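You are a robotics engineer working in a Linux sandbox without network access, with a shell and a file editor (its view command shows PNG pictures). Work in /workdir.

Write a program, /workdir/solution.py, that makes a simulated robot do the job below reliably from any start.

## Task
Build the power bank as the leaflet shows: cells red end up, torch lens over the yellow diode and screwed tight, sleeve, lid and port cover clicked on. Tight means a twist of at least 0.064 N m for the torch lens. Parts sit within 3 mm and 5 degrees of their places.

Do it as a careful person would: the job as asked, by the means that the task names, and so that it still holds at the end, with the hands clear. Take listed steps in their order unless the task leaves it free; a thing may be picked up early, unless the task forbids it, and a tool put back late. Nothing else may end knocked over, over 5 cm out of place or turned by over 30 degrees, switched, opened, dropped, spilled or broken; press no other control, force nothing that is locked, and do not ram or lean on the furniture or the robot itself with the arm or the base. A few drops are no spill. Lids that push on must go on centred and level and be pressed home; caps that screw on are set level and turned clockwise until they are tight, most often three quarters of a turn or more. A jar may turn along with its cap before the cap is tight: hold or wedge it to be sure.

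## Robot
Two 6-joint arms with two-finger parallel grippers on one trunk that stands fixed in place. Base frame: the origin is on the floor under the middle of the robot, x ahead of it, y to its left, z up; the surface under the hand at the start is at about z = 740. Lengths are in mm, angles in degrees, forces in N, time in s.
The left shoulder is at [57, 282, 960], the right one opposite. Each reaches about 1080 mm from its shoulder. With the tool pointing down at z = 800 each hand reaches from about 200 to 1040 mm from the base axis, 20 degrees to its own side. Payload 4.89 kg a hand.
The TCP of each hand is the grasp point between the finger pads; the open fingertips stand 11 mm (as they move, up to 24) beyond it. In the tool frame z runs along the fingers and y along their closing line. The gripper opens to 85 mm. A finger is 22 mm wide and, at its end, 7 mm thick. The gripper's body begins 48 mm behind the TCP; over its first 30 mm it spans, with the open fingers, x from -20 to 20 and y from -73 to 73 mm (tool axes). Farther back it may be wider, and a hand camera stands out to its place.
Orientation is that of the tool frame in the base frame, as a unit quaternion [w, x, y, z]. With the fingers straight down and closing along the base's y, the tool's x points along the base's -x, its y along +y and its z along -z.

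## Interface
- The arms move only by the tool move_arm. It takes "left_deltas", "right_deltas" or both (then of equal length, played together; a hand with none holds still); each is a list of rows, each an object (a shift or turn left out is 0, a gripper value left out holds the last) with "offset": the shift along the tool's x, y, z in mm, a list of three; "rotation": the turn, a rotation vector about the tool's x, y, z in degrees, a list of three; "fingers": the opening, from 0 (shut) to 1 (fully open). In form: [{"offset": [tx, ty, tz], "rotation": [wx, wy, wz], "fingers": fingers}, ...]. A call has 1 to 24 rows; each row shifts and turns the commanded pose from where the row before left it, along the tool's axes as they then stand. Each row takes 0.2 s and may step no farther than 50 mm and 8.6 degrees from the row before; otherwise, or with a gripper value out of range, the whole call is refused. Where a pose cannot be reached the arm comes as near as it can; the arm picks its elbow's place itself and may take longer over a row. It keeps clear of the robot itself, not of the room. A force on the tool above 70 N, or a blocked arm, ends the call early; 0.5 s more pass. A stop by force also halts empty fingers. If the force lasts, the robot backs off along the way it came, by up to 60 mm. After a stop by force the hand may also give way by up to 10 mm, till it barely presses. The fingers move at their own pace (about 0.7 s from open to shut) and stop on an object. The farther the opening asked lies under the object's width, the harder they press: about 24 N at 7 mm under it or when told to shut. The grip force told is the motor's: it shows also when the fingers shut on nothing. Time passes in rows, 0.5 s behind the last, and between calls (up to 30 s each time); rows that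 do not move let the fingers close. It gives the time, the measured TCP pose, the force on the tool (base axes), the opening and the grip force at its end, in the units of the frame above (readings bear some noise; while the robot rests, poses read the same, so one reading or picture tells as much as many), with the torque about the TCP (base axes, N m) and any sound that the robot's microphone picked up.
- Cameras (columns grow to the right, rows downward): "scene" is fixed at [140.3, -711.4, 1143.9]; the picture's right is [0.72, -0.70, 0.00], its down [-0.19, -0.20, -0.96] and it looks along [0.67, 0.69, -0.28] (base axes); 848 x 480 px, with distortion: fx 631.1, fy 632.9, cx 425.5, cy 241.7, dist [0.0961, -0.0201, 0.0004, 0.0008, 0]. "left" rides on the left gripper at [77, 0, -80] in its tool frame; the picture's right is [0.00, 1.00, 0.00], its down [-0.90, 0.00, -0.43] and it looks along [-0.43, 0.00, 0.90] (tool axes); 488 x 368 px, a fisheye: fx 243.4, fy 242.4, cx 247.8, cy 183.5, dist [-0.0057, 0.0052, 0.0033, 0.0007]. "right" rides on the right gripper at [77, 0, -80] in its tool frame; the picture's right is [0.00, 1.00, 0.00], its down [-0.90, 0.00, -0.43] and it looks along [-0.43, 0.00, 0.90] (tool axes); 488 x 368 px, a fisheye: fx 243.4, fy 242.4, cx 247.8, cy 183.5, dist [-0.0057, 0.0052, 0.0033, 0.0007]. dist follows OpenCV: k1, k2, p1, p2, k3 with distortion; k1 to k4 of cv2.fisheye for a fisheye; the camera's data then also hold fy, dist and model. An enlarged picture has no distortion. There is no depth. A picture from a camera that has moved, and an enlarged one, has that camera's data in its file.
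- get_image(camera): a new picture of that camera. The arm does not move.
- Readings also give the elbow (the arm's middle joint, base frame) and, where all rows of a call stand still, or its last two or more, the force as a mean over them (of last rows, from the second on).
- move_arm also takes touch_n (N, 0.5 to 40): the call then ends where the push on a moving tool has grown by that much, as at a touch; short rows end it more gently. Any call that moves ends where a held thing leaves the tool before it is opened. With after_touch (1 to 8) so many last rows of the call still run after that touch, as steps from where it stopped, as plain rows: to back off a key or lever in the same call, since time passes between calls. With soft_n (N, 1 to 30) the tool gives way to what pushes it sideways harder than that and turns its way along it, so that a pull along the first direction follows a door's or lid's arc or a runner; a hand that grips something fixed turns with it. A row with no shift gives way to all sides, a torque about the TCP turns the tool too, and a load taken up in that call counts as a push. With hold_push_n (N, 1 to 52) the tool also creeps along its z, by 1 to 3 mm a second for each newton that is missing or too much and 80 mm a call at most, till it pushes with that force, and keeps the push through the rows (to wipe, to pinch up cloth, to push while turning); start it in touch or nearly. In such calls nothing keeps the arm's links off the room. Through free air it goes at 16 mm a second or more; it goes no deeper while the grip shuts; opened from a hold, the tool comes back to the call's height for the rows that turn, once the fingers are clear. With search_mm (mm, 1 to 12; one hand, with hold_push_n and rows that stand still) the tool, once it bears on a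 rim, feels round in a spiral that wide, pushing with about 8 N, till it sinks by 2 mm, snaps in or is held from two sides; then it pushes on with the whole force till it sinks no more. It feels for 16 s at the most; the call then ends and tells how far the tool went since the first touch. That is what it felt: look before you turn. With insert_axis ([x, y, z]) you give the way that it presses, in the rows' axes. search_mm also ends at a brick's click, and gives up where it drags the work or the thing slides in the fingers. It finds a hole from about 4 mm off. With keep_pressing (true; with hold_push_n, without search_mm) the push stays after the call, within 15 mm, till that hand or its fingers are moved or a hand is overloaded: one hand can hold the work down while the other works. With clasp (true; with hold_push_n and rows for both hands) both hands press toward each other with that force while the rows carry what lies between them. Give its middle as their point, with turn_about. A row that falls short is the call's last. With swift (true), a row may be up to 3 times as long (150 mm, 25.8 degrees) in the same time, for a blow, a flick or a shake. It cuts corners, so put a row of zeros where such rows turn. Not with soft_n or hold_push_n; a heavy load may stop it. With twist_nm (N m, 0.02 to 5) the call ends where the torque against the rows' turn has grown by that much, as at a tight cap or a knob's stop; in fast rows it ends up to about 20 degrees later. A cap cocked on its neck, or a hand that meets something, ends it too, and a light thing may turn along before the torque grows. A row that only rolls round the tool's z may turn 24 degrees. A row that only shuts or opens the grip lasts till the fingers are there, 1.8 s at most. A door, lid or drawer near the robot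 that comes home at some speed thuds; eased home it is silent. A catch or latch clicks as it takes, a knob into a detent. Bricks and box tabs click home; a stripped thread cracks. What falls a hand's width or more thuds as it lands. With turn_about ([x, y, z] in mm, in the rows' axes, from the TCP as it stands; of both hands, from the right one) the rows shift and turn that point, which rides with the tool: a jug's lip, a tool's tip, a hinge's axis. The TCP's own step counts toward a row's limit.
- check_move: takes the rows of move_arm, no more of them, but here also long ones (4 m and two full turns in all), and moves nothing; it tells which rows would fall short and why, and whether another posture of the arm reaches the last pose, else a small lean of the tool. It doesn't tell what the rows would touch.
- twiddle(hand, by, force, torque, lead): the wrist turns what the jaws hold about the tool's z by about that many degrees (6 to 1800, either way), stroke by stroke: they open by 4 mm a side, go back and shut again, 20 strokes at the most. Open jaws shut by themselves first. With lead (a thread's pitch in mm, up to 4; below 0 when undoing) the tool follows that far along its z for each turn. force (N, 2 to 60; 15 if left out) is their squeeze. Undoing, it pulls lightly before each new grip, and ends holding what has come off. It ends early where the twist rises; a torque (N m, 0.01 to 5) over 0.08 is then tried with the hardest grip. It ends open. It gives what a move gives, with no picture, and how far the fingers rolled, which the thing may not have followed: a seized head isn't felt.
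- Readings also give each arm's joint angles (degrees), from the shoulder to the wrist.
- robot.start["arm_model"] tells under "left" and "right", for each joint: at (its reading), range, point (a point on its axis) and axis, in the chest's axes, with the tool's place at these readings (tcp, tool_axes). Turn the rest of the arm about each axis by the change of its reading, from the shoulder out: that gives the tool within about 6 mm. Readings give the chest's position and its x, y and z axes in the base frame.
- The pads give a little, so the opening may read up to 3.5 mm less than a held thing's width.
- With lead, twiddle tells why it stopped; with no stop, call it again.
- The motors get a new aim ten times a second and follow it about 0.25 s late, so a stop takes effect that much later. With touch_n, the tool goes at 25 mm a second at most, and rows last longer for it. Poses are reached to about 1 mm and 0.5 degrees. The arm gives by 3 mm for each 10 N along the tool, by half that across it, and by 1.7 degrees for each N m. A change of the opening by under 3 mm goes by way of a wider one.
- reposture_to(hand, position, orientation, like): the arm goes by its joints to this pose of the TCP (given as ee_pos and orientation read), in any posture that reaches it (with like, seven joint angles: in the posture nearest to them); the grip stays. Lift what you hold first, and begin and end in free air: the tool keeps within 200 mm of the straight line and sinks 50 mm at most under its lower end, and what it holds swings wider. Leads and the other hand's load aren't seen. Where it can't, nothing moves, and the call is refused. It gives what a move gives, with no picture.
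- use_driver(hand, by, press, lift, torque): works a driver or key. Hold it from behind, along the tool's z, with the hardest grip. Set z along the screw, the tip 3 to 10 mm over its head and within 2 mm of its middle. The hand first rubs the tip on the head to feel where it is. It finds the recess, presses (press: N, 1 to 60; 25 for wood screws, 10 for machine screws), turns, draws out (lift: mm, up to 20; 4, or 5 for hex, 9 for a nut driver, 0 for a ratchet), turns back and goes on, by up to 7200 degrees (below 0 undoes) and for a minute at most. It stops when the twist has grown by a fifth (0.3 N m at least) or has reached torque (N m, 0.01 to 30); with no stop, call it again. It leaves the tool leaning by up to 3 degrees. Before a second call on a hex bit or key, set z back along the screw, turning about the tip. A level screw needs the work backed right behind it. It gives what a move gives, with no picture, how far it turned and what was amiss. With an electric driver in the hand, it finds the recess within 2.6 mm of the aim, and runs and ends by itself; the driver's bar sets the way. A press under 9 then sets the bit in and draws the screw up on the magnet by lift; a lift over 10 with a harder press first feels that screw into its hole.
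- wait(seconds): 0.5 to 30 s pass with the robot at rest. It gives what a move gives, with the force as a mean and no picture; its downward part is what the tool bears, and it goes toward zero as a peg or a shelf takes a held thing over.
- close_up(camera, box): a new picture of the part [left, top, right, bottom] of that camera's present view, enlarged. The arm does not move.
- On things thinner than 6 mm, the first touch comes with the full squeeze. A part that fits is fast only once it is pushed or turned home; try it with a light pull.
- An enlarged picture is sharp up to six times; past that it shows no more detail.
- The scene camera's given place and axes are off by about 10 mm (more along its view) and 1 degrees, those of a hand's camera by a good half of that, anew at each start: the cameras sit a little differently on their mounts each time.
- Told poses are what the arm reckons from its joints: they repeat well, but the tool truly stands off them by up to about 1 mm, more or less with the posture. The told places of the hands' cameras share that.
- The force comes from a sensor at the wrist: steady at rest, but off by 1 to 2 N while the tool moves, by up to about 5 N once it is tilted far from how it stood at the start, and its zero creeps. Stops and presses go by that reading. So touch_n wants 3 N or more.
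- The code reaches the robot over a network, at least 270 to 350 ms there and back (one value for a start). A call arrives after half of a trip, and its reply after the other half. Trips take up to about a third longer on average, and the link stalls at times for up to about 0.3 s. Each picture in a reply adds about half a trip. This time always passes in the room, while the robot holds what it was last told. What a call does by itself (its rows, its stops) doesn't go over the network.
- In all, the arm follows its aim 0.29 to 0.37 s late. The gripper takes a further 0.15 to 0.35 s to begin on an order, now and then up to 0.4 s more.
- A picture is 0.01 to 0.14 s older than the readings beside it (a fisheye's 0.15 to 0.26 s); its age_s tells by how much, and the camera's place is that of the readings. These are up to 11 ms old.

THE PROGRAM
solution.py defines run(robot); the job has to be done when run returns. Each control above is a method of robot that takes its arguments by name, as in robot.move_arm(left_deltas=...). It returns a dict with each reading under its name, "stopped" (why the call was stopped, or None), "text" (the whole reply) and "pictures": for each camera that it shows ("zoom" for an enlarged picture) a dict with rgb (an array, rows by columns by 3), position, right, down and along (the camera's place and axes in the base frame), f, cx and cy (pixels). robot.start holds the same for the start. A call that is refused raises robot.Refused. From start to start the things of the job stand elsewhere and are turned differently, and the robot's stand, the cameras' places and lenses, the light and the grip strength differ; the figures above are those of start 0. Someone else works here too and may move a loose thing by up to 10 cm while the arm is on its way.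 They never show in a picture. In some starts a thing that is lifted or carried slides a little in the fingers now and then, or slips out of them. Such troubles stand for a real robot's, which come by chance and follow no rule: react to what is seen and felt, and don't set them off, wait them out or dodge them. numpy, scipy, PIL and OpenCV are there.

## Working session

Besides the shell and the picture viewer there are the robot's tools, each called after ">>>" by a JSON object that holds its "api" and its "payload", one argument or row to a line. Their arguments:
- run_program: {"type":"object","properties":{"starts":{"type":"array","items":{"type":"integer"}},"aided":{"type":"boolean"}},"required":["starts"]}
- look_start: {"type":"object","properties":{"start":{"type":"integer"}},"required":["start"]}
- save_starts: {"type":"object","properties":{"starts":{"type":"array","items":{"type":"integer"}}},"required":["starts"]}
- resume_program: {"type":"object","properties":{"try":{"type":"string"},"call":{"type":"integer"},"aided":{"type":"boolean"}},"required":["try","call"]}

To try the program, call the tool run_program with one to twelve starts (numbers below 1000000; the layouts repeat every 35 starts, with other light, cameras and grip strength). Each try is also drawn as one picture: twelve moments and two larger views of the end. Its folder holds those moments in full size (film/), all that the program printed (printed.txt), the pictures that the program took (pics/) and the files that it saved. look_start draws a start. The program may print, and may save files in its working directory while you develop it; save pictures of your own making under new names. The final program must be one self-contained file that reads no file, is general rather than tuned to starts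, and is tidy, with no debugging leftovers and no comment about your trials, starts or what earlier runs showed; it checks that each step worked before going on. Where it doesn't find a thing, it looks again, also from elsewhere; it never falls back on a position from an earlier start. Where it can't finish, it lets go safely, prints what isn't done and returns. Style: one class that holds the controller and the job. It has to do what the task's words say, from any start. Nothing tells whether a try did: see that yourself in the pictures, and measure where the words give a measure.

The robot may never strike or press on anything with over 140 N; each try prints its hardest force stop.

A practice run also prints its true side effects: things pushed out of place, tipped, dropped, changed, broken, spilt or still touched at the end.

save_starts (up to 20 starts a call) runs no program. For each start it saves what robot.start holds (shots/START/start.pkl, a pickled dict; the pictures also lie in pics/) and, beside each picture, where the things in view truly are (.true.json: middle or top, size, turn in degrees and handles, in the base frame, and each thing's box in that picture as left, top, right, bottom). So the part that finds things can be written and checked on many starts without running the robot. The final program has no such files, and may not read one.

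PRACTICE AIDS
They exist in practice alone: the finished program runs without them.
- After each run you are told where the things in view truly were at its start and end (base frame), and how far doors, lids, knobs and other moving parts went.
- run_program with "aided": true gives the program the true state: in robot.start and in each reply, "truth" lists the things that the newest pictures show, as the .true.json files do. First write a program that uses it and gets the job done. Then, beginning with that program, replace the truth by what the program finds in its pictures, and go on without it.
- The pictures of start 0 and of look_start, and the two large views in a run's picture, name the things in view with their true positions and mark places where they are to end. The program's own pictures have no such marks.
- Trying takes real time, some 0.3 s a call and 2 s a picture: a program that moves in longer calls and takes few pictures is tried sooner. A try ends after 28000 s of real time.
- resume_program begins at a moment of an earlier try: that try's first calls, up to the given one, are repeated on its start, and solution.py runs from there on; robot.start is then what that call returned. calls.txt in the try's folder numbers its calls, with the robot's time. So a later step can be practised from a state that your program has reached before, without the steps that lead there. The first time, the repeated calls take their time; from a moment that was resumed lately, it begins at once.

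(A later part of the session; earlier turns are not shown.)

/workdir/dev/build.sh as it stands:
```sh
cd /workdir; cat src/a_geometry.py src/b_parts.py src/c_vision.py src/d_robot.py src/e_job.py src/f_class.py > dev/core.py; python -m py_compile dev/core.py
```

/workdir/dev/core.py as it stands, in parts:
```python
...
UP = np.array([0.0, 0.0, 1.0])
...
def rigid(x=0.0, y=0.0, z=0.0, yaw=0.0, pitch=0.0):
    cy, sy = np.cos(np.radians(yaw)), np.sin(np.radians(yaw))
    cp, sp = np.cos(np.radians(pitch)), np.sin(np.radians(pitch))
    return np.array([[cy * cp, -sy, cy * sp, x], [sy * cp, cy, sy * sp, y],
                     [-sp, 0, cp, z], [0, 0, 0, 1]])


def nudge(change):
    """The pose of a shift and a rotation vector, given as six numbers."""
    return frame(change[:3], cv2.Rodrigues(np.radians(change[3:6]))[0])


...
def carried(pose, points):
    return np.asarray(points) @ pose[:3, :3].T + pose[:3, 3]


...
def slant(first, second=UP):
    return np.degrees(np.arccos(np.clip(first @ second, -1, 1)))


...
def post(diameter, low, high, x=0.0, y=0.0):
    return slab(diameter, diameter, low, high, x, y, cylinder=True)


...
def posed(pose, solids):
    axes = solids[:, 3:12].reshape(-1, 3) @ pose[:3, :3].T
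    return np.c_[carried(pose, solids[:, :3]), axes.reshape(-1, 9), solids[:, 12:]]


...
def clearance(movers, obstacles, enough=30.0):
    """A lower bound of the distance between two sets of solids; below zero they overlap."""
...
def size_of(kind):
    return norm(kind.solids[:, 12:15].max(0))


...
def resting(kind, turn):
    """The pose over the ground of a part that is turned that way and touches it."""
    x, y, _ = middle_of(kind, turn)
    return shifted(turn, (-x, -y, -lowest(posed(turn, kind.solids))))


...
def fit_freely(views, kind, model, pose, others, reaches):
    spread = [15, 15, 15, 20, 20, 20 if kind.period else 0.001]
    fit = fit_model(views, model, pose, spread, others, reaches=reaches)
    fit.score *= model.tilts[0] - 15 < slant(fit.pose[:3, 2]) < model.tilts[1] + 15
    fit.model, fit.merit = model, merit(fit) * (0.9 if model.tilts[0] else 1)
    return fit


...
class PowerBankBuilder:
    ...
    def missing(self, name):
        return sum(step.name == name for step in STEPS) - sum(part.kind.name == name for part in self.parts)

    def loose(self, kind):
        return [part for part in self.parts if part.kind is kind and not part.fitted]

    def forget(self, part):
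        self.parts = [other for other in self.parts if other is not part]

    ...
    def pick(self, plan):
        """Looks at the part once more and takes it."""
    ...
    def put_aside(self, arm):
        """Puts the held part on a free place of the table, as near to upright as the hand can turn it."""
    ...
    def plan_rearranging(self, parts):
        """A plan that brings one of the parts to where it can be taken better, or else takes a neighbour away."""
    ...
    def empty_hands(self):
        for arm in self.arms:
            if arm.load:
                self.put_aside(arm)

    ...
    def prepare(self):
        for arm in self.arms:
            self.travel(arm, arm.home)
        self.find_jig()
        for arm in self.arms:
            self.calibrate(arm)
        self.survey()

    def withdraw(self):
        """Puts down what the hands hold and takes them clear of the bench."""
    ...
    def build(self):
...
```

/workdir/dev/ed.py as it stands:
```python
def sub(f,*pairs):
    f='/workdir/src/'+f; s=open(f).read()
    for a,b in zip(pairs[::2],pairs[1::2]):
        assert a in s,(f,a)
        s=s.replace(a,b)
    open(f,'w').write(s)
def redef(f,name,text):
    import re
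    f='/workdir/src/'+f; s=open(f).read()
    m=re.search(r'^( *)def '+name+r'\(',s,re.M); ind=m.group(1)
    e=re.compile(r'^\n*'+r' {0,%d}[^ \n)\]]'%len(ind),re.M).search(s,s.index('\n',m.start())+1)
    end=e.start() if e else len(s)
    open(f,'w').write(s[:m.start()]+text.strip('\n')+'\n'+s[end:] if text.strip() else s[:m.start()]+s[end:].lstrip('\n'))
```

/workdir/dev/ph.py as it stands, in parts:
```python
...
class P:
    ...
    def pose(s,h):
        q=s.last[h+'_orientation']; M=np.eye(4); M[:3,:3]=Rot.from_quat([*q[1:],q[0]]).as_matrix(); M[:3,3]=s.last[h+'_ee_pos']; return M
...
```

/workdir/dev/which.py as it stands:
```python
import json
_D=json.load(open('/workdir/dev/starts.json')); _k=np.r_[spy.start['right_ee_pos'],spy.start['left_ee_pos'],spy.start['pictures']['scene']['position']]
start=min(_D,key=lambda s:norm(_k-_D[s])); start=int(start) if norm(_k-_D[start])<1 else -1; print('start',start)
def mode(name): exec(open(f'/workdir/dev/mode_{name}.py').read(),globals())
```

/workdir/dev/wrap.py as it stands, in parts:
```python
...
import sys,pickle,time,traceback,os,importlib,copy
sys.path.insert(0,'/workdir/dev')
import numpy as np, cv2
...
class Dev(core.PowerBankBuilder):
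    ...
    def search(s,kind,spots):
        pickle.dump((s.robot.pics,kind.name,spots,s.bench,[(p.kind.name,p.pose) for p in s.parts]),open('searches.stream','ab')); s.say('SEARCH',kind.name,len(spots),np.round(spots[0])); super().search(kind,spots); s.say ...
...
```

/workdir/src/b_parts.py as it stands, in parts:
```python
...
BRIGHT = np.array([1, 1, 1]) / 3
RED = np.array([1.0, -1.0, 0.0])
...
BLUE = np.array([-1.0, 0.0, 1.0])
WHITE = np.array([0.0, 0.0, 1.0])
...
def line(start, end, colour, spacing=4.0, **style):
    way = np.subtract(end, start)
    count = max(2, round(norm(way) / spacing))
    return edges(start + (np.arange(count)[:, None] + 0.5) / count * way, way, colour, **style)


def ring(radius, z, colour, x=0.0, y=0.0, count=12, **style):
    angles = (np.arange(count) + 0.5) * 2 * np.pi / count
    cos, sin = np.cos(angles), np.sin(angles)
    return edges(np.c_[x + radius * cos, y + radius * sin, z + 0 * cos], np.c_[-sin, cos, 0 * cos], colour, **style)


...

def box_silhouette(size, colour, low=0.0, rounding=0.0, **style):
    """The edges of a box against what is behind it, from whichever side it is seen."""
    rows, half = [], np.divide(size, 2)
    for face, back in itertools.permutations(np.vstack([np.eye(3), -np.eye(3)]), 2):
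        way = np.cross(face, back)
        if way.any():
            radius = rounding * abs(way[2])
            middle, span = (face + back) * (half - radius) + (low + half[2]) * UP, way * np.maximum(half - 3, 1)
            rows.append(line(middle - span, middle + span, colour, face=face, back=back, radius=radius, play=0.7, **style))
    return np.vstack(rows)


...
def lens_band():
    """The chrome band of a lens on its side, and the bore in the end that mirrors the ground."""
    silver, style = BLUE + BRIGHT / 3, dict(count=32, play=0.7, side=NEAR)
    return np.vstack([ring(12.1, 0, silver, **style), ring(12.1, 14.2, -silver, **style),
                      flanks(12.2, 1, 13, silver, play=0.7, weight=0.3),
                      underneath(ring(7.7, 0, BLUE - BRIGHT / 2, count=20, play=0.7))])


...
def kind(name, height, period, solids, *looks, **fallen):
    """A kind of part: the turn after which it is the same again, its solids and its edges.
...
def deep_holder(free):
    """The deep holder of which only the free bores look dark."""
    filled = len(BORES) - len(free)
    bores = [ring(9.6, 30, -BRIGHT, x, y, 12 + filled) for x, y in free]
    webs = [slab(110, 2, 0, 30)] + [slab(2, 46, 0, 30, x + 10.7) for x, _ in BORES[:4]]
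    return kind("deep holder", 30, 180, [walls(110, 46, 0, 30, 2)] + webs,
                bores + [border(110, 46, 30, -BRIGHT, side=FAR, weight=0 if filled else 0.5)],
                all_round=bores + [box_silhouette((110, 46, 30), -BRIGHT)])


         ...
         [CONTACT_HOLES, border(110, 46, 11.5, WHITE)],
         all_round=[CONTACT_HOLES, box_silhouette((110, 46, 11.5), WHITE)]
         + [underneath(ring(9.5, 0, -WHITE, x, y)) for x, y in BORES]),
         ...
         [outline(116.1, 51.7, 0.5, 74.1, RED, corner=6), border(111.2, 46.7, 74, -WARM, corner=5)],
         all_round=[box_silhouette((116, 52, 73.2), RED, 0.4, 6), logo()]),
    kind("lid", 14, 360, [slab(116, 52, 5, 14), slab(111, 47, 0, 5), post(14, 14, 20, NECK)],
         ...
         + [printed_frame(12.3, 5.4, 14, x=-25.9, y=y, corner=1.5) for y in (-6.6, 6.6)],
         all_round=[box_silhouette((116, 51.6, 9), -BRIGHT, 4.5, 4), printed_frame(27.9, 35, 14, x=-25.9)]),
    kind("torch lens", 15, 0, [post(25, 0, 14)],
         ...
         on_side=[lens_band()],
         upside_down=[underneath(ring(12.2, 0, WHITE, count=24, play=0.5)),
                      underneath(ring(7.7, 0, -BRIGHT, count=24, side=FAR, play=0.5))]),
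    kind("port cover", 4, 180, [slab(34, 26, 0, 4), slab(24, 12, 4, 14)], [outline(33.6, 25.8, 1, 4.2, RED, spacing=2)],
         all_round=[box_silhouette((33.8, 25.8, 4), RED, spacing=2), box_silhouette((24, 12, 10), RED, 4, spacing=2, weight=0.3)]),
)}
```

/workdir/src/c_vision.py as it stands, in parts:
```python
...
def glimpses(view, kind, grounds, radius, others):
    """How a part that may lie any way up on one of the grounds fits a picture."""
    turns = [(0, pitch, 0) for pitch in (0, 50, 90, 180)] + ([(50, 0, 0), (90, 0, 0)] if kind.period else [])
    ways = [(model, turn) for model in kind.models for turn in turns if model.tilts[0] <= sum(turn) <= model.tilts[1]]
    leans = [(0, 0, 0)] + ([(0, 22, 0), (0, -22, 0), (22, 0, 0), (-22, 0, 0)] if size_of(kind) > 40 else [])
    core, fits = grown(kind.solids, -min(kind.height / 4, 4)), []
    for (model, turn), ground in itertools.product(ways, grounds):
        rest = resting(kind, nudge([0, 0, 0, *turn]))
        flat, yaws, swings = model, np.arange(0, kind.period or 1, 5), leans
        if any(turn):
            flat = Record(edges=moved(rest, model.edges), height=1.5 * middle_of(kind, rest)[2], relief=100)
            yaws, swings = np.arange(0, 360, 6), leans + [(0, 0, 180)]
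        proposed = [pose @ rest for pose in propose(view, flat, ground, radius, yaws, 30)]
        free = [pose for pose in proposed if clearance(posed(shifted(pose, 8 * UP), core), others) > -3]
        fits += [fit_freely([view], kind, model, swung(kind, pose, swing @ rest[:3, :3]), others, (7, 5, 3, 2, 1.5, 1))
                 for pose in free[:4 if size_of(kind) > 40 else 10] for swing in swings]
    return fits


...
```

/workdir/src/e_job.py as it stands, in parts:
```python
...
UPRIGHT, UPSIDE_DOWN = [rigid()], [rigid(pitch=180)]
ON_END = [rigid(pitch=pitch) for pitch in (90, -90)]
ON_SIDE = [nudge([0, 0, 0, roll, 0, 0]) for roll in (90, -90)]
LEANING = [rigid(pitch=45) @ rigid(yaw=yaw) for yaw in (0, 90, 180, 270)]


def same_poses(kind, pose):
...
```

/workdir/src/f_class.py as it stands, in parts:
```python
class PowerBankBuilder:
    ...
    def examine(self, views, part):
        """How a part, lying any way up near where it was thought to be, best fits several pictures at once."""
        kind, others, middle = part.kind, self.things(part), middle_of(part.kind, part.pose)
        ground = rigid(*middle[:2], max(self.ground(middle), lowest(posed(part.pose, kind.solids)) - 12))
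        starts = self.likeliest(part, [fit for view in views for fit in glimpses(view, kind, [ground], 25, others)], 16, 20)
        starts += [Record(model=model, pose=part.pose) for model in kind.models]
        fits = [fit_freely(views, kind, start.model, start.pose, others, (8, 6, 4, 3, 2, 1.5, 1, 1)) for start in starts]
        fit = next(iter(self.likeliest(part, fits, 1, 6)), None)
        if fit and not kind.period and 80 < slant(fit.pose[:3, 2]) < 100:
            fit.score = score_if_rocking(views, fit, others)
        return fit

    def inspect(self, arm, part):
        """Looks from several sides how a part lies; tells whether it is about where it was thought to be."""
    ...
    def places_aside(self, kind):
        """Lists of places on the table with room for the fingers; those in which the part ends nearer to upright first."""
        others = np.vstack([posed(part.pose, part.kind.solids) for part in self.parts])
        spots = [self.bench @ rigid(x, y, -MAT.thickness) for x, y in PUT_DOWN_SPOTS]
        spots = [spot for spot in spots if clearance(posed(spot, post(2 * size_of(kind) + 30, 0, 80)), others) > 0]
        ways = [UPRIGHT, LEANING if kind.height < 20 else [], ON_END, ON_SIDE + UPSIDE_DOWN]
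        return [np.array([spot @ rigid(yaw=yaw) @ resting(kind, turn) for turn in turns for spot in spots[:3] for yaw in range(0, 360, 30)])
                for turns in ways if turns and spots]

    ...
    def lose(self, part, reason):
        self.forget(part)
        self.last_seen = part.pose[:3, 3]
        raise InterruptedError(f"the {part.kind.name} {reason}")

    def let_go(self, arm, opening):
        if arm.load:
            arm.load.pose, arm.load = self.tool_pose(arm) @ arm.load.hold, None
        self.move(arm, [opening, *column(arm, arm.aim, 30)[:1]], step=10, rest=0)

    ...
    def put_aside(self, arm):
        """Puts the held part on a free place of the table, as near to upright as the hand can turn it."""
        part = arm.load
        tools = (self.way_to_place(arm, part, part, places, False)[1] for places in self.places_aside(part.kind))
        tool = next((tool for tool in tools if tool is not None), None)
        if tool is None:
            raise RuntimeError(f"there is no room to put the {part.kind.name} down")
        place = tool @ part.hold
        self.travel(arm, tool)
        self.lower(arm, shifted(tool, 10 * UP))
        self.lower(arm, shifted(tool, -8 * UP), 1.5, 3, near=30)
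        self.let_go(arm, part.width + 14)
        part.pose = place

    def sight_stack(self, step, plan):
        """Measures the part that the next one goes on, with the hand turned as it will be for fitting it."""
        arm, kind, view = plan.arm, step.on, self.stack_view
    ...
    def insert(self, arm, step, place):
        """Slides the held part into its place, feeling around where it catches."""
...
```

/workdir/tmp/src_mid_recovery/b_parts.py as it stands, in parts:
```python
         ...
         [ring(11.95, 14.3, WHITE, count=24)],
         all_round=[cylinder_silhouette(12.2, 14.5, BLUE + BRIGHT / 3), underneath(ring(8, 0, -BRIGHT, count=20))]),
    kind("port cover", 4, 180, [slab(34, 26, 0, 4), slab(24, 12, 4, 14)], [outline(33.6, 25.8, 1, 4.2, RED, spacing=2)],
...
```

View /workdir/tmp/a.png

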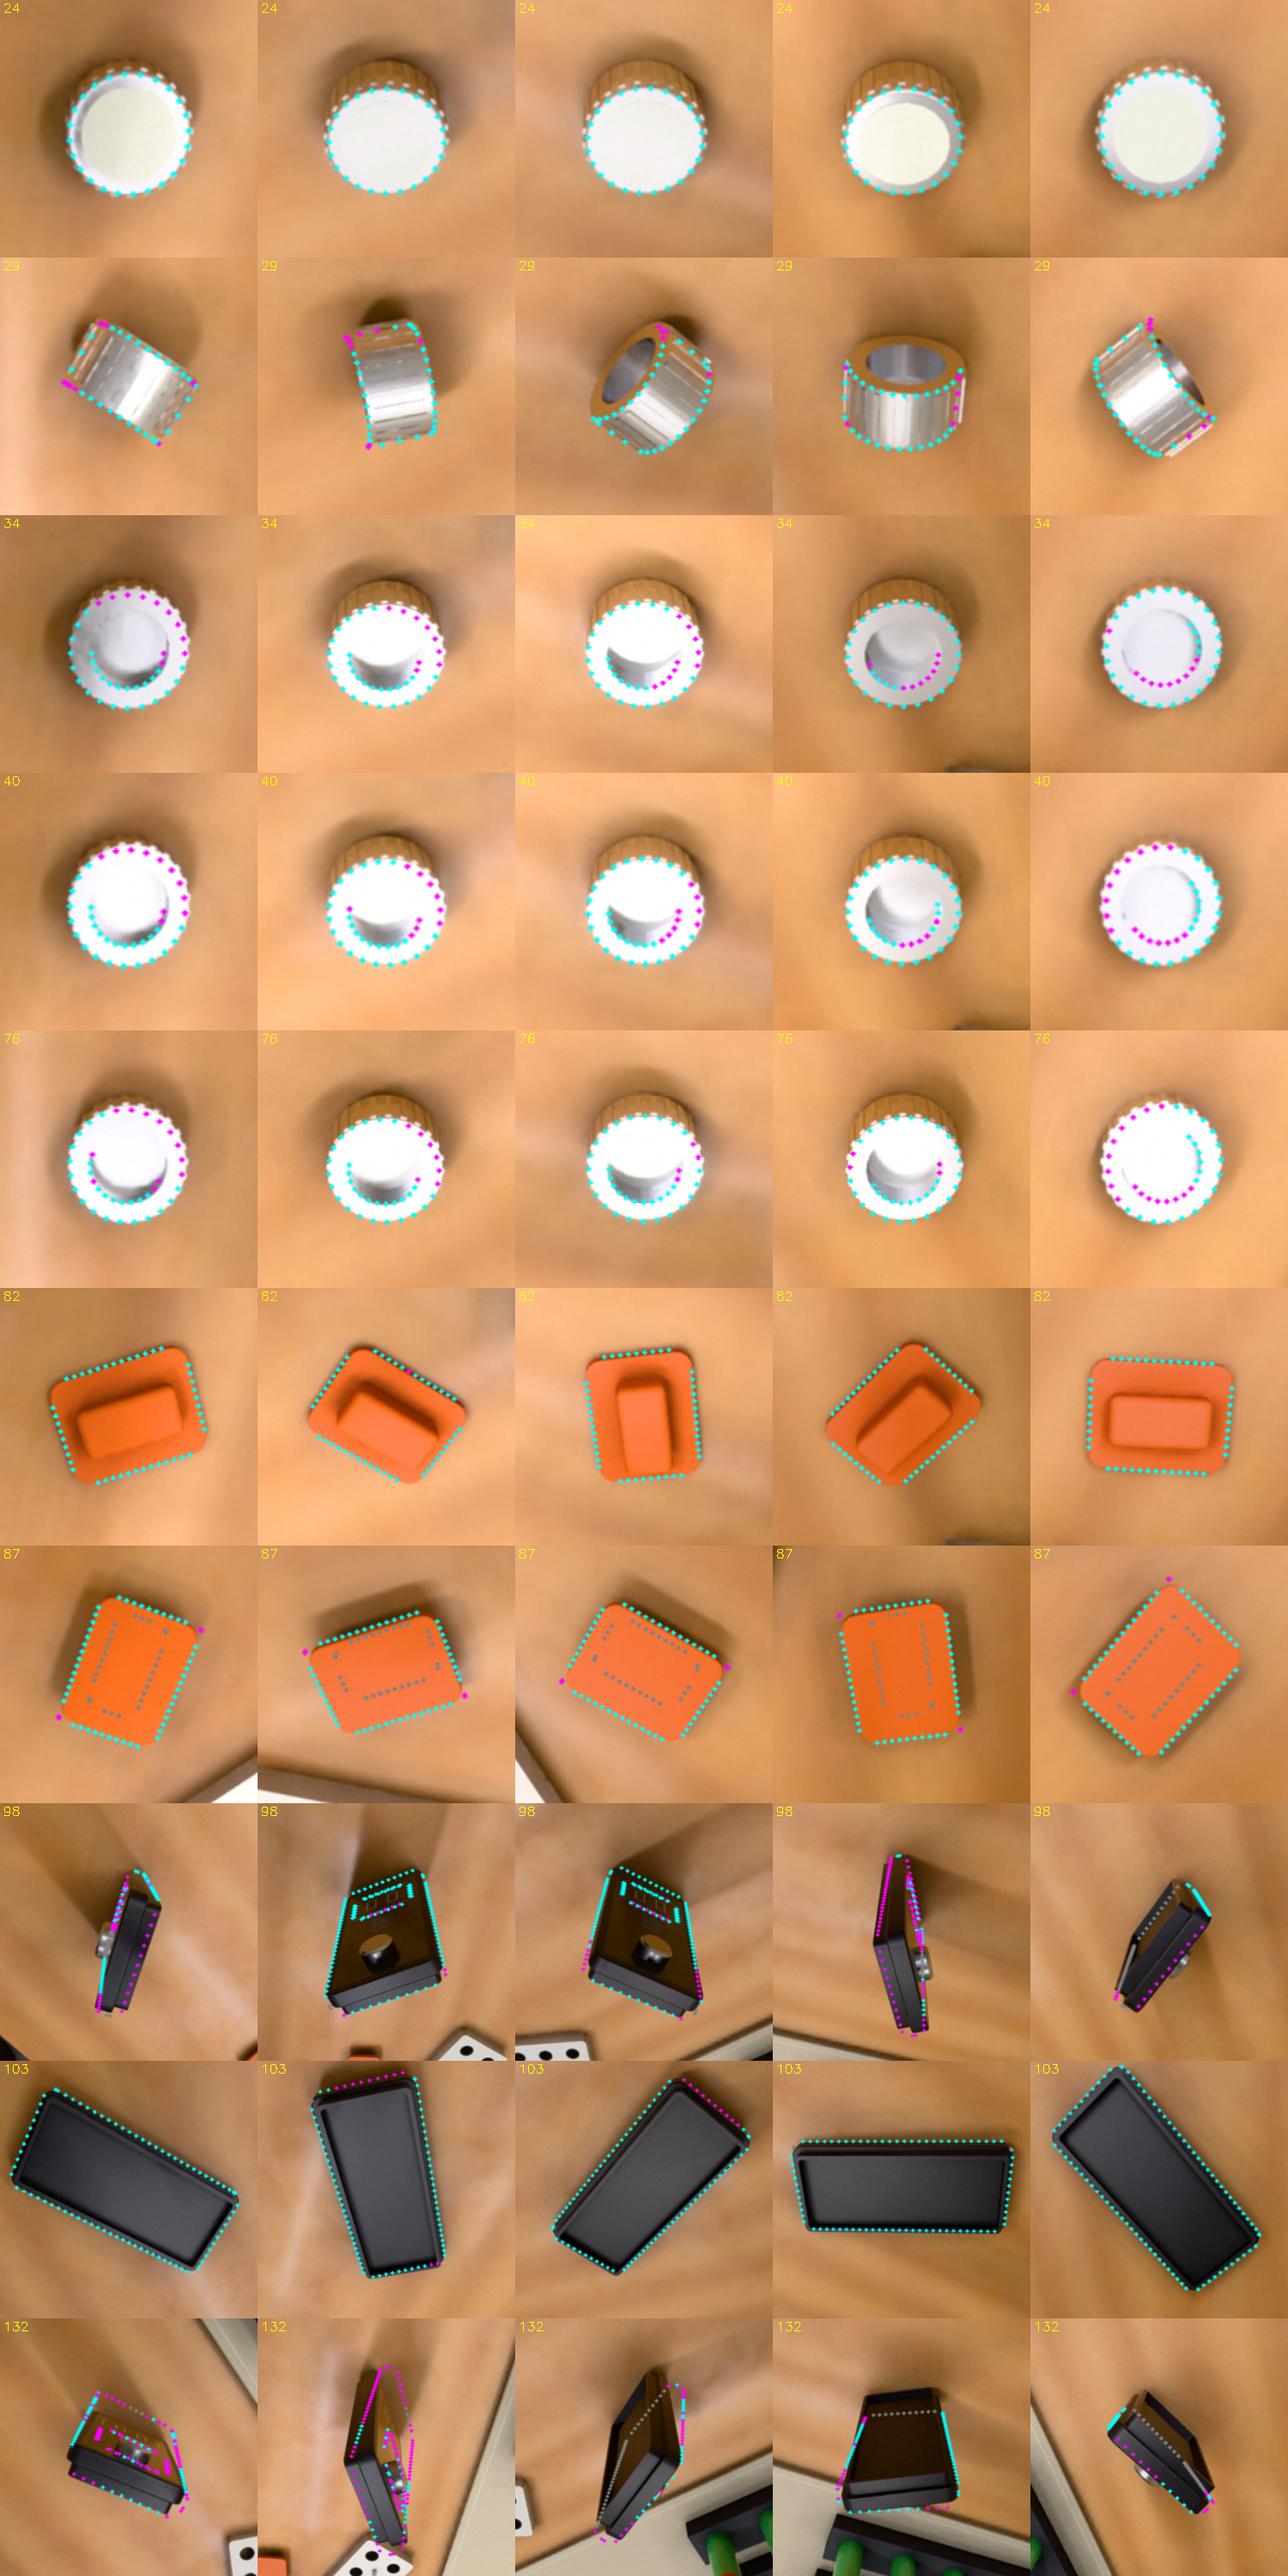

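```bash
cd /workdir; cat > tmp/e1.py <<'EOF'
import sys; sys.path.insert(0,'/workdir/dev')
from ed import *
redef('b_parts.py','box_silhouette','''
def box_silhouette(length, width, low, high, colour, rounding=0.0, skirt=None, **style):
    """The edges of a box against what is behind it, from whichever side it is seen; a skirt is a smaller rim below it."""
    rims = np.divide([rim for rim in (skirt, (length, width, low), (length, width, high)) if rim], (2, 2, 1))
    creases = []
    for yaw in range(0, 360, 90):
        outward, along = rigid(yaw=yaw)[:3, :2].T
        middles = rims * (outward + UP)
        faces = [-UP, *np.cross(along, np.diff(middles, axis=0)), UP]
        creases += [(middle, along * (rim - 3), pair, 0) for middle, rim, pair in zip(middles, rims, zip(faces, faces[1:]))]
        corner = (outward + along) * (rims[-1] - rounding) + (low + high) / 2 * UP
        creases.append((corner, max((high - low) / 2 - 3, 1) * UP, (outward, along), rounding))
    return np.vstack([line(middle - way, middle + way, colour, face=face, back=back, radius=radius, play=0.7, **style)
                      for middle, span, pair, radius in creases for face, back in itertools.permutations(pair)
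                      for way in [span * np.sign(np.cross(face, back) @ span)]])
''')
sub('b_parts.py','box_silhouette((110, 46, 30), -BRIGHT)','box_silhouette(110, 46, 0, 30, -BRIGHT)','box_silhouette((110, 46, 11.5), WHITE)','box_silhouette(110, 46, 0, 11.5, WHITE)',
'box_silhouette((116, 52, 73.2), RED, 0.4, 6)','box_silhouette(116, 52, 0.4, 73.6, RED, 6)',
'box_silhouette((116, 51.6, 9), -BRIGHT, 4.5, 4)','box_silhouette(116, 51.6, 5.3, 13.5, -BRIGHT, 4, (110.5, 46.5, 0))',
'''[box_silhouette((33.8, 25.8, 4), RED, spacing=2), box_silhouette((24, 12, 10), RED, 4, spacing=2, weight=0.3)]''',
'''[box_silhouette(33.8, 25.8, 0, 4, RED, 3, spacing=2), box_silhouette(24, 12, 4, 14, RED, spacing=2, weight=0.3)]''',
'ring(12.2, 0, WHITE, count=24, play=0.5)','ring(12.6, 0, WHITE, count=24, play=0.6)','ring(7.7, 0, -BRIGHT','ring(8, 0, -BRIGHT','ring(7.7, 0, BLUE','ring(8, 0, BLUE')
sub('f_class.py','''        starts += [Record(model=model, pose=part.pose) for model in kind.models]
        fits = [fit_freely(views, kind, start.model, start.pose, others, (8, 6, 4, 3, 2, 1.5, 1, 1)) for start in starts]
''','''        fits = [fit_freely(views, kind, start.model, start.pose, others, (8, 6, 4, 3, 2, 1.5, 1, 1)) for start in starts]
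        fits += [fit_freely(views, kind, model, pose, others, (4, 3, 2, 1.5, 1, 1))
                 for model in kind.models for pose in (part.pose, part.pose @ rigid(yaw=180))]
''')
EOF
python tmp/e1.py;  sh dev/build.sh; cd dev; OMP_NUM_THREADS=1 python iv.py 33/0:29,34,98,132,103 given draw
```

```text
33/0 29 torch lens mid [ 629.33 -304.27  753.5 ] yaw -121 tilt 96 sc 0.80 vis 1.00 (50, 120) | was None 0s
33/0 34 torch lens mid [ 629.58 -175.01  747.41] yaw -90 tilt 177 sc 0.80 vis 1.00 (150, 180) | was [ 629.96 -174.08  750.19] tilt 25 0s
33/0 98 lid mid [565.26  84.57 798.49] yaw -40 tilt 90 sc 0.89 vis 0.93 (10, 180) | was None 0s
33/0 103 lid mid [566.63 213.75 750.57] yaw 120 tilt 176 sc 0.96 vis 0.99 (10, 180) | was [566.68 212.97 752.6 ] tilt 175 0s
33/0 132 lid mid [628.96  83.56 798.05] yaw 57 tilt 90 sc 0.88 vis 0.99 (10, 180) | was None 0s
```

View /workdir/tmp/a.png

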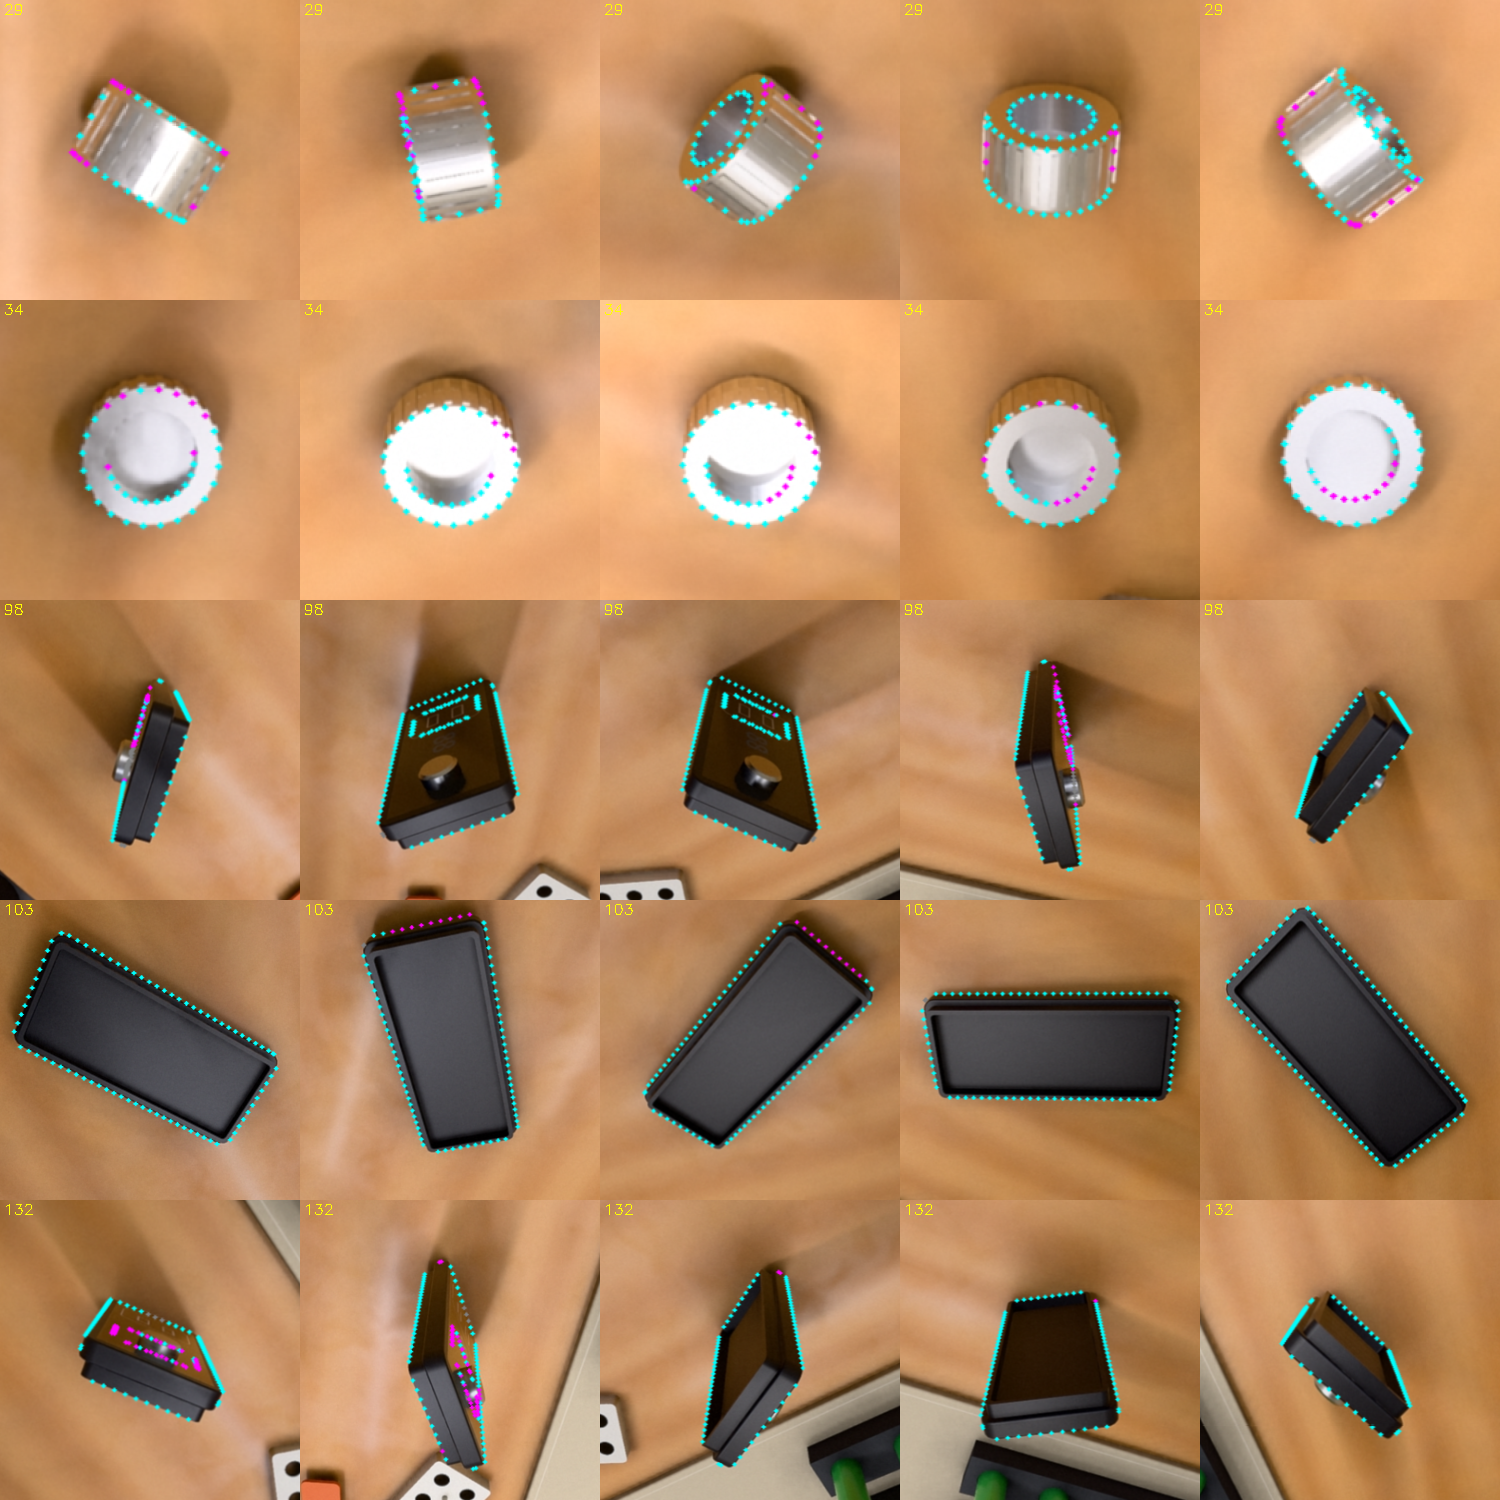

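```bash
cd /workdir; cat > tmp/e1.py <<'EOF'
import sys; sys.path.insert(0,'/workdir/dev')
from ed import *
sub('b_parts.py','ring(12.6, 0, WHITE, count=24, play=0.6)','ring(12.75, 0, WHITE, count=24, play=0.7)','ring(12.1, 14.2, -silver','ring(12.1, 13.8, -silver','count=20, play=0.7))])','count=20, play=0.7, weight=2))])')
EOF
python tmp/e1.py;  sh dev/build.sh; cd dev; (OMP_NUM_THREADS=1 python iv.py 33/0:lens,cover,98,132,103,125,109,114,120,138,143,149 > ../tmp/o1.txt 2>&1 &) ; OMP_NUM_THREADS=1 python iv.py 33/17 33/13:holder,cell,minus,139 2>&1 | cut -c1-200; sleep 100; cat ../tmp/o1.txt
```

```text
33/17 26 minus plate mid [ 810.56 -117.45  769.65] yaw 91 tilt 22 sc 1.00 vis 1.00 (0, 50) | was None 7s
33/17 31 minus plate mid [ 810.46 -117.44  770.1 ] yaw 91 tilt 22 sc 1.00 vis 1.00 (0, 50) | was None 6s
33/17 40 minus plate mid [911.54 239.35 825.43] yaw 90 tilt 8 sc 0.34 vis 1.00 (0, 50) | was None 6s
33/17 45 minus plate mid [918.99 238.94 764.57] yaw -90 tilt 41 sc 0.24 vis 0.79 (0, 50) | was None 5s
33/17 55 minus plate mid [ 810.53 -117.45  769.92] yaw 91 tilt 22 sc 1.00 vis 1.00 (0, 50) | was None 7s
33/17 60 minus plate mid [ 810.42 -117.53  769.7 ] yaw 91 tilt 22 sc 1.00 vis 1.00 (0, 50) | was None 8s
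33/17 67 minus plate mid [692.84 -58.89 760.59] yaw 33 tilt 7 sc 0.35 vis 1.00 (0, 50) | was None 8s
33/17 73 minus plate mid [ 810.55 -117.38  769.75] yaw 91 tilt 22 sc 1.00 vis 1.00 (0, 50) | was None 6s
33/17 81 minus plate mid [ 849.47 -345.21  755.38] yaw 90 tilt 9 sc 0.28 vis 0.77 (0, 50) | was None 9s
33/17 93 minus plate mid [961.38 265.88 747.79] yaw -91 tilt 2 sc 0.30 vis 0.73 (0, 50) | was None 6s
33/17 102 minus plate mid [416.29  78.76 752.25] yaw 90 tilt 40 sc 0.16 vis 1.00 (0, 50) | was None 4s
33/17 122 minus plate mid [419.16 -86.86 753.99] yaw 90 tilt 47 sc 0.20 vis 1.00 (0, 50) | was None 4s
33/17 129 minus plate mid [ 811.74 -177.01  793.62] yaw 91 tilt 22 sc 0.36 vis 1.00 (0, 50) | was None 9s
33/17 135 minus plate None | was None 2s
33/13 36 deep holder mid [ 694.94 -241.04  763.17] yaw -3 tilt 9 sc 0.92 vis 1.00 (0, 50) | was [ 694.93 -241.04  763.17] tilt 9 22s
33/13 47 cell mid [760.83  33.31 757.92] yaw -31 tilt 90 sc 0.93 vis 0.94 (10, 180) | was [760.83  33.31 757.  ] tilt 90 5s
33/13 57 cell mid [804.71 129.39 780.01] yaw 0 tilt 0 sc 0.97 vis 1.00 (0, 50) | was [804.71 129.38 780.5 ] tilt 0 5s
33/13 64 cell mid [853.91  18.63 796.68] yaw 1 tilt 13 sc 0.11 vis 1.00 (0, 50) | was None 5s
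33/13 70 cell mid [804.85 129.33 779.77] yaw 0 tilt 0 sc 0.99 vis 1.00 (0, 50) | was [804.85 129.31 780.5 ] tilt 0 5s
33/13 80 cell mid [744.7  129.62 779.93] yaw 0 tilt 1 sc 1.00 vis 1.00 (0, 50) | was [744.71 129.63 780.5 ] tilt 0 4s
33/13 109 cell mid [759.11  30.23 757.27] yaw -118 tilt 90 sc 0.92 vis 0.94 (10, 180) | was [759.11  30.24 757.  ] tilt 90 5s
33/13 122 shallow holder mid [715.04 -83.96 753.31] yaw 169 tilt 0 sc 0.98 vis 1.00 (0, 50) | was [715.04 -83.96 753.75] tilt 0 18s
33/13 129 shallow holder mid [714.68 -84.48 752.96] yaw 170 tilt 0 sc 0.94 vis 1.00 (0, 50) | was [714.68 -84.48 753.75] tilt 0 18s
33/13 139 plus plate mid [ 852.84 -208.45  748.63] yaw -90 tilt 0 sc 0.95 vis 1.00 (0, 50) | was [ 852.84 -208.45  749.  ] tilt 0 9s
33/0 24 torch lens mid [ 629.78 -175.29  747.94] yaw 131 tilt 2 sc 1.00 vis 1.00 (0, 50) | was [ 629.77 -175.29  747.5 ] tilt 0 8s
33/0 29 torch lens mid [ 629.37 -304.25  753.66] yaw -125 tilt 96 sc 0.86 vis 1.00 (50, 120) | was None 8s
33/0 34 torch lens mid [ 629.79 -174.94  746.95] yaw -90 tilt 176 sc 0.85 vis 1.00 (150, 180) | was [ 629.96 -174.08  750.19] tilt 25 8s
33/0 40 torch lens mid [ 629.68 -175.23  747.35] yaw -174 tilt 179 sc 0.89 vis 1.00 (150, 180) | was [ 630.66 -175.13  749.66] tilt 19 8s
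33/0 46 torch lens mid [ 629.68 -175.13  747.34] yaw -174 tilt 179 sc 0.89 vis 1.00 (150, 180) | was [ 630.3  -173.93  750.16] tilt 24 8s
33/0 52 torch lens mid [ 629.72 -175.26  747.32] yaw -174 tilt 179 sc 0.88 vis 1.00 (150, 180) | was None 8s
33/0 58 torch lens mid [ 629.58 -175.14  747.33] yaw -174 tilt 179 sc 0.89 vis 1.00 (150, 180) | was [ 630.29 -173.95  750.19] tilt 26 8s
33/0 64 torch lens mid [ 629.68 -175.13  747.19] yaw -156 tilt 180 sc 0.87 vis 1.00 (150, 180) | was None 8s
33/0 70 torch lens mid [ 629.63 -175.28  747.86] yaw -180 tilt 179 sc 0.90 vis 1.00 (150, 180) | was [ 630.55 -174.18  750.38] tilt 23 8s
33/0 76 torch lens mid [ 626.07 -307.72  747.49] yaw -162 tilt 179 sc 0.93 vis 1.00 (150, 180) | was [ 627.23 -307.93  750.21] tilt 23 8s
33/0 82 port cover mid [ 630.28 -175.23  742.1 ] yaw 30 tilt 1 sc 0.99 vis 1.00 (0, 50) | was [ 630.28 -175.23  742.  ] tilt 0 10s
33/0 87 port cover mid [566.81 -67.19 750.38] yaw -85 tilt 176 sc 1.00 vis 0.86 (10, 180) | was [566.75 -67.15 749.94] tilt 2 8s
33/0 98 lid mid [565.26  84.57 798.49] yaw -40 tilt 90 sc 0.89 vis 0.93 (10, 180) | was None 15s
33/0 103 lid mid [566.68 213.76 750.54] yaw -60 tilt 175 sc 0.96 vis 0.99 (10, 180) | was [566.68 212.97 752.6 ] tilt 175 14s
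33/0 109 lid mid [705.32 209.9  777.36] yaw 90 tilt 41 sc 0.40 vis 0.99 (10, 180) | was None 14s
33/0 114 lid mid [710.27 213.13 780.93] yaw -90 tilt 124 sc 0.59 vis 0.98 (10, 180) | was None 13s
33/0 120 lid mid [716.27 168.43 804.6 ] yaw 90 tilt 81 sc 0.44 vis 0.97 (10, 180) | was None 14s
33/0 125 lid mid [566.76 213.89 750.17] yaw -60 tilt 176 sc 0.96 vis 0.99 (10, 180) | was [566.98 213.27 751.34] tilt 174 14s
33/0 132 lid mid [628.97  83.58 797.98] yaw -107 tilt 90 sc 0.93 vis 0.99 (10, 180) | was None 14s
33/0 138 lid mid [721.17 131.53 799.72] yaw 89 tilt 84 sc 0.43 vis 0.97 (10, 180) | was None 16s
33/0 143 lid mid [684.64 173.31 764.28] yaw 90 tilt 54 sc 0.35 vis 0.98 (10, 180) | was None 11s
33/0 149 lid mid [709.15 159.57 821.22] yaw -49 tilt 77 sc 0.40 vis 0.93 (10, 180) | was None 12s
```

```bash
cd /workdir; cat > tmp/e1.py <<'EOF'
import sys; sys.path.insert(0,'/workdir/dev')
from ed import *
sub('e_job.py','''LEANING = [rigid(pitch=45) @ rigid(yaw=yaw) for yaw in (0, 90, 180, 270)]
''','''LEANING = [rigid(pitch=45) @ rigid(yaw=yaw) for yaw in (0, 90, 180, 270)]
ON_RIDGE = [nudge([0, 0, 0, roll, 0, 0]) for roll in (126, -126)]
''')
sub('c_vision.py','''([(50, 0, 0), (90, 0, 0)] if kind.period else [])''','''[(roll, 0, 0) for roll in (50, 90, 130) if kind.period]''')
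sub('f_class.py','''ways = [UPRIGHT, LEANING if kind.height < 20 else [], ON_END, ON_SIDE + UPSIDE_DOWN]''','''ways = [UPRIGHT, LEANING if kind.height < 20 else [], ON_RIDGE if kind.name == "port cover" else ON_END, ON_SIDE + UPSIDE_DOWN]''',
'''        self.let_go(arm, part.width + 14)
        part.pose = place
''','''        self.let_go(arm, part.width + 14)
        part.pose = place
        if slant(place[:3, 2]) > 1 and not self.inspect(arm, part):
            self.lose(part, "did not stay where it was put")
''')
EOF
python tmp/e1.py;  sh dev/build.sh; cat dev/tp.py
```

```text
"""planner on toppled parts: tp.py seed count name turn"""
from lay import *
def upto(b,name,keep=0):
    for step in STEPS:
        loose=b.loose(KINDS[step.name])
        if step.name==name and len(loose)<=keep+1: return step,loose[0]
        if loose: p=loose[0]; p.pose=b.stack@step.offset; p.fitted=True
def chain(b,step,part):
    kind=part.kind; out=[]
    for i in range(7):
        if (kind.period or slant(part.pose[:3,2])<8) and b.plan(part,same_poses(kind,b.stack@step.offset),True): return out+['fit']
        try: p=b.plan_rearranging([part])
        except RuntimeError: return out+['FAIL']
        if p.part is not part: p.part.pose=p.place@p.grasp.hold; out.append('move '+p.part.kind.name); continue
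        part.pose=p.place@p.grasp.hold; t=slant(part.pose[:3,2]); out.append(f"w{p.grasp.width:.0f}c{p.cost:.0f}>{t:.0f}")
        if 10<t<60: part.pose=rigid(*part.pose[:2,3],740)
        if kind.name=='port cover' and 80<t<100: part.pose=rigid(*part.pose[:2,3],740)@resting(kind,rigid(pitch=117))
        part.pose=b.levelled(kind,part.pose)
    return out+['LOOP']
if __name__=='__main__':
    rng=np.random.default_rng(int(sys.argv[1])); name=sys.argv[3]; kind=KINDS[name]; turn=nudge([0,0,0,*eval(sys.argv[4])]); keep=int(sys.argv[5]) if sys.argv[5:] else 0
    for n in range(int(sys.argv[2])):
        s=int(rng.integers(35)); b=layout(s); r=upto(b,name,keep)
        if not r: continue
        step,part=r; home=carried(inv(b.bench),part.pose[:3,3])
        while True:
            x,y=(rng.uniform(*eval(os.environ.get('XS','-250,150'))),rng.uniform(-150,380)) if name=='cell' else home[:2]*rng.uniform(.5,1)+rng.normal(0,25,2)
            p=b.bench@rigid(x,y); p[2,3]=b.ground(p[:3,3]); pose=p@rigid(yaw=rng.uniform(0,360))@resting(kind,turn)
            if clearance(posed(pose,kind.solids),b.obstacles(part))>-0.01: break
        part.pose=b.levelled(kind,pose); t=time.time(); c=chain(b,step,part)
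        print(s,f'{x:.0f} {y:.0f} world {pose[0,3]:.0f} dir {heading(pose[:3,2 if abs(pose[2,2])<.5 else 0]):.0f} gap {clearance(posed(pose,kind.solids),b.things(part)):.0f}',*c,f'{time.time()-t:.0f}s',flush=True)
```

```bash
cd /workdir/dev; export OMP_NUM_THREADS=1; (python tp.py 1 6 "port cover" "(0,180,0)"; python tp.py 2 5 "port cover" "(128,0,0)") > ../tmp/o1.txt 2>&1 & (python tp.py 3 8 "circuit board" "(0,0,0)"; python tp.py 4 8 "minus plate" "(0,0,0)"; python tp.py 4 8 "plus plate" "(0,0,0)") 2>&1; wait; cat ../tmp/o1.txt
```

```text
28 -8 -117 world 857 dir -96 gap 1 fit 1s
2 21 -133 world 886 dir 102 gap 9 fit 0s
11 28 -175 world 943 dir -123 gap 7 fit 0s
22 -6 -137 world 859 dir -76 gap 20 fit 0s
34 55 -153 world 920 dir 177 gap 19 fit 0s
1 5 -121 world 870 dir -119 gap 4 fit 0s
2 15 -164 world 880 dir 45 gap 6 fit 0s
18 78 -67 world 943 dir 34 gap 1 fit 0s
25 -75 -80 world 790 dir 155 gap 10 fit 0s
33 -92 -153 world 773 dir 179 gap 14 fit 0s
17 -125 -87 world 740 dir -178 gap 4 fit 0s
17 -153 -208 world 712 dir -75 gap 12 fit 0s
2 -108 -152 world 757 dir -12 gap 8 fit 0s
9 -116 -152 world 749 dir -27 gap 1 fit 0s
22 -14 -121 world 851 dir -50 gap 1 fit 0s
15 -110 -88 world 805 dir -1 gap 2 fit 0s
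25 -12 -188 world 853 dir 155 gap 0 fit 0s
33 -13 -289 world 852 dir 179 gap 3 fit 0s
17 11 -163 world 876 dir -117 gap 4 fit 0s
17 -22 -199 world 843 dir 166 gap 7 fit 0s
16 -33 -187 world 882 dir -42 gap 8 fit 0s
12 -48 -165 world 817 dir 180 gap 6 fit 0s
3 -8 -164 world 857 dir -30 gap 6 fit 0s
33 -63 -227 world 802 dir -132 gap 10 fit 0s
16 67 -345 world 982 dir -68 gap 30 w34c25>126 w34c27>45 fit 6s
17 29 -213 world 894 dir 18 gap 2 w34c31>126 w34c27>45 fit 6s
3 66 -299 world 931 dir 104 gap 30 w34c22>126 w34c27>45 fit 6s
0 30 -192 world 895 dir -79 gap 2 w34c21>126 w34c26>45 fit 5s
17 39 -209 world 904 dir 150 gap 2 w34c23>126 w34c26>45 fit 8s
16 18 -208 world 933 dir -158 gap 11 w34c33>126 w34c27>45 fit 6s
29 29 -269 world 895 dir -144 gap 20 w34c29>45 fit 4s
9 44 -257 world 907 dir 99 gap 30 w34c26>126 w34c27>45 fit 7s
7 39 -258 world 905 dir -119 gap 29 w34c29>45 fit 5s
23 19 -202 world 885 dir -176 gap 9 w34c43>45 fit 4s
24 28 -265 world 893 dir 170 gap 19 w34c33>45 fit 4s
```

```bash
cd /workdir; cat > dev/mode_drops.py <<'EOF'
def sab(part):
    key=b.steps_done; n=done.get(key,0); p=P.get(part.kind.name,P['other'])
    hit=spy.rng.random()<(p[n] if n<len(p) else 0); done[key]=n+1 if hit else 9
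    return hit
done={}; spy.sabotage=sab
b.build()
EOF
cat > dev/mode_flip.py <<'EOF'
b.prepare()
def turn_to(part,turns):
    spots=[b.bench@rigid(x,y,-8) for x,y in PUT_DOWN_SPOTS]; others=np.vstack([posed(p.pose,p.kind.solids) for p in b.parts])
    spots=[s for s in spots if clearance(posed(s,post(2*size_of(part.kind)+30,0,80)),others)>0][:3]
    places=np.array([s@rigid(yaw=y)@resting(part.kind,t) for t in turns for s in spots for y in range(0,360,30)])
    plan=b.plan(part,places,False)
    if not plan: b.say('NOPLAN'); return False
    b.pick(plan)
    b.places_aside=lambda k:[places]
    try: b.put_aside(plan.arm)
    finally: del b.places_aside
    return True
for name in ORDER:
    part=b.loose(KINDS[name])[0]
    try:
        b.say('#### FLIP',name)
        turn_to(part,ON_END)
        if name=='sleeve': turn_to(part,ON_SIDE)
        elif slant(part.pose[:3,2])<160: turn_to(part,UPSIDE_DOWN) or turn_to(part,[rigid(pitch=160),rigid(pitch=-160)])
        b.say('#### RECOVER',name)
        b.forget(part); b.last_seen=part.pose[:3,3]+(30,30,0)
        for i in range(6):
            try:
                b.empty_hands()
                if b.last_seen is not None:
                    x,y,_=carried(inv(b.bench),b.last_seen); b.last_seen=None; b.search(part.kind,[(x,y,t) for t in (0,60,-60)])
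                    if b.missing(name): print(name,'not found'); break
                    part=b.parts[-1]
                if slant(part.pose[:3,2])<8: b.say('UPRIGHT AGAIN'); print(name,'upright after',i); break
                plan=b.plan_rearranging([part]); b.pick(plan); b.put_aside(plan.arm)
            except InterruptedError as e: b.say('TROUBLE',e); print(e)
    except (InterruptedError,RuntimeError) as e: b.say('TROUBLE',e); print(name,'setup:',e); b.empty_hands()
b.withdraw()
EOF
cat > dev/mode.py <<'EOF'
exec(open('/workdir/dev/which.py').read())
if start==0: ORDER=['torch lens','port cover','lid','shallow holder','sleeve','deep holder']; mode('flip')
else: P={'cell':[],'deep holder':[],'shallow holder':[.5],'other':[1,.6,.2]}; mode('drops')
EOF
```

```text
(no output)
```

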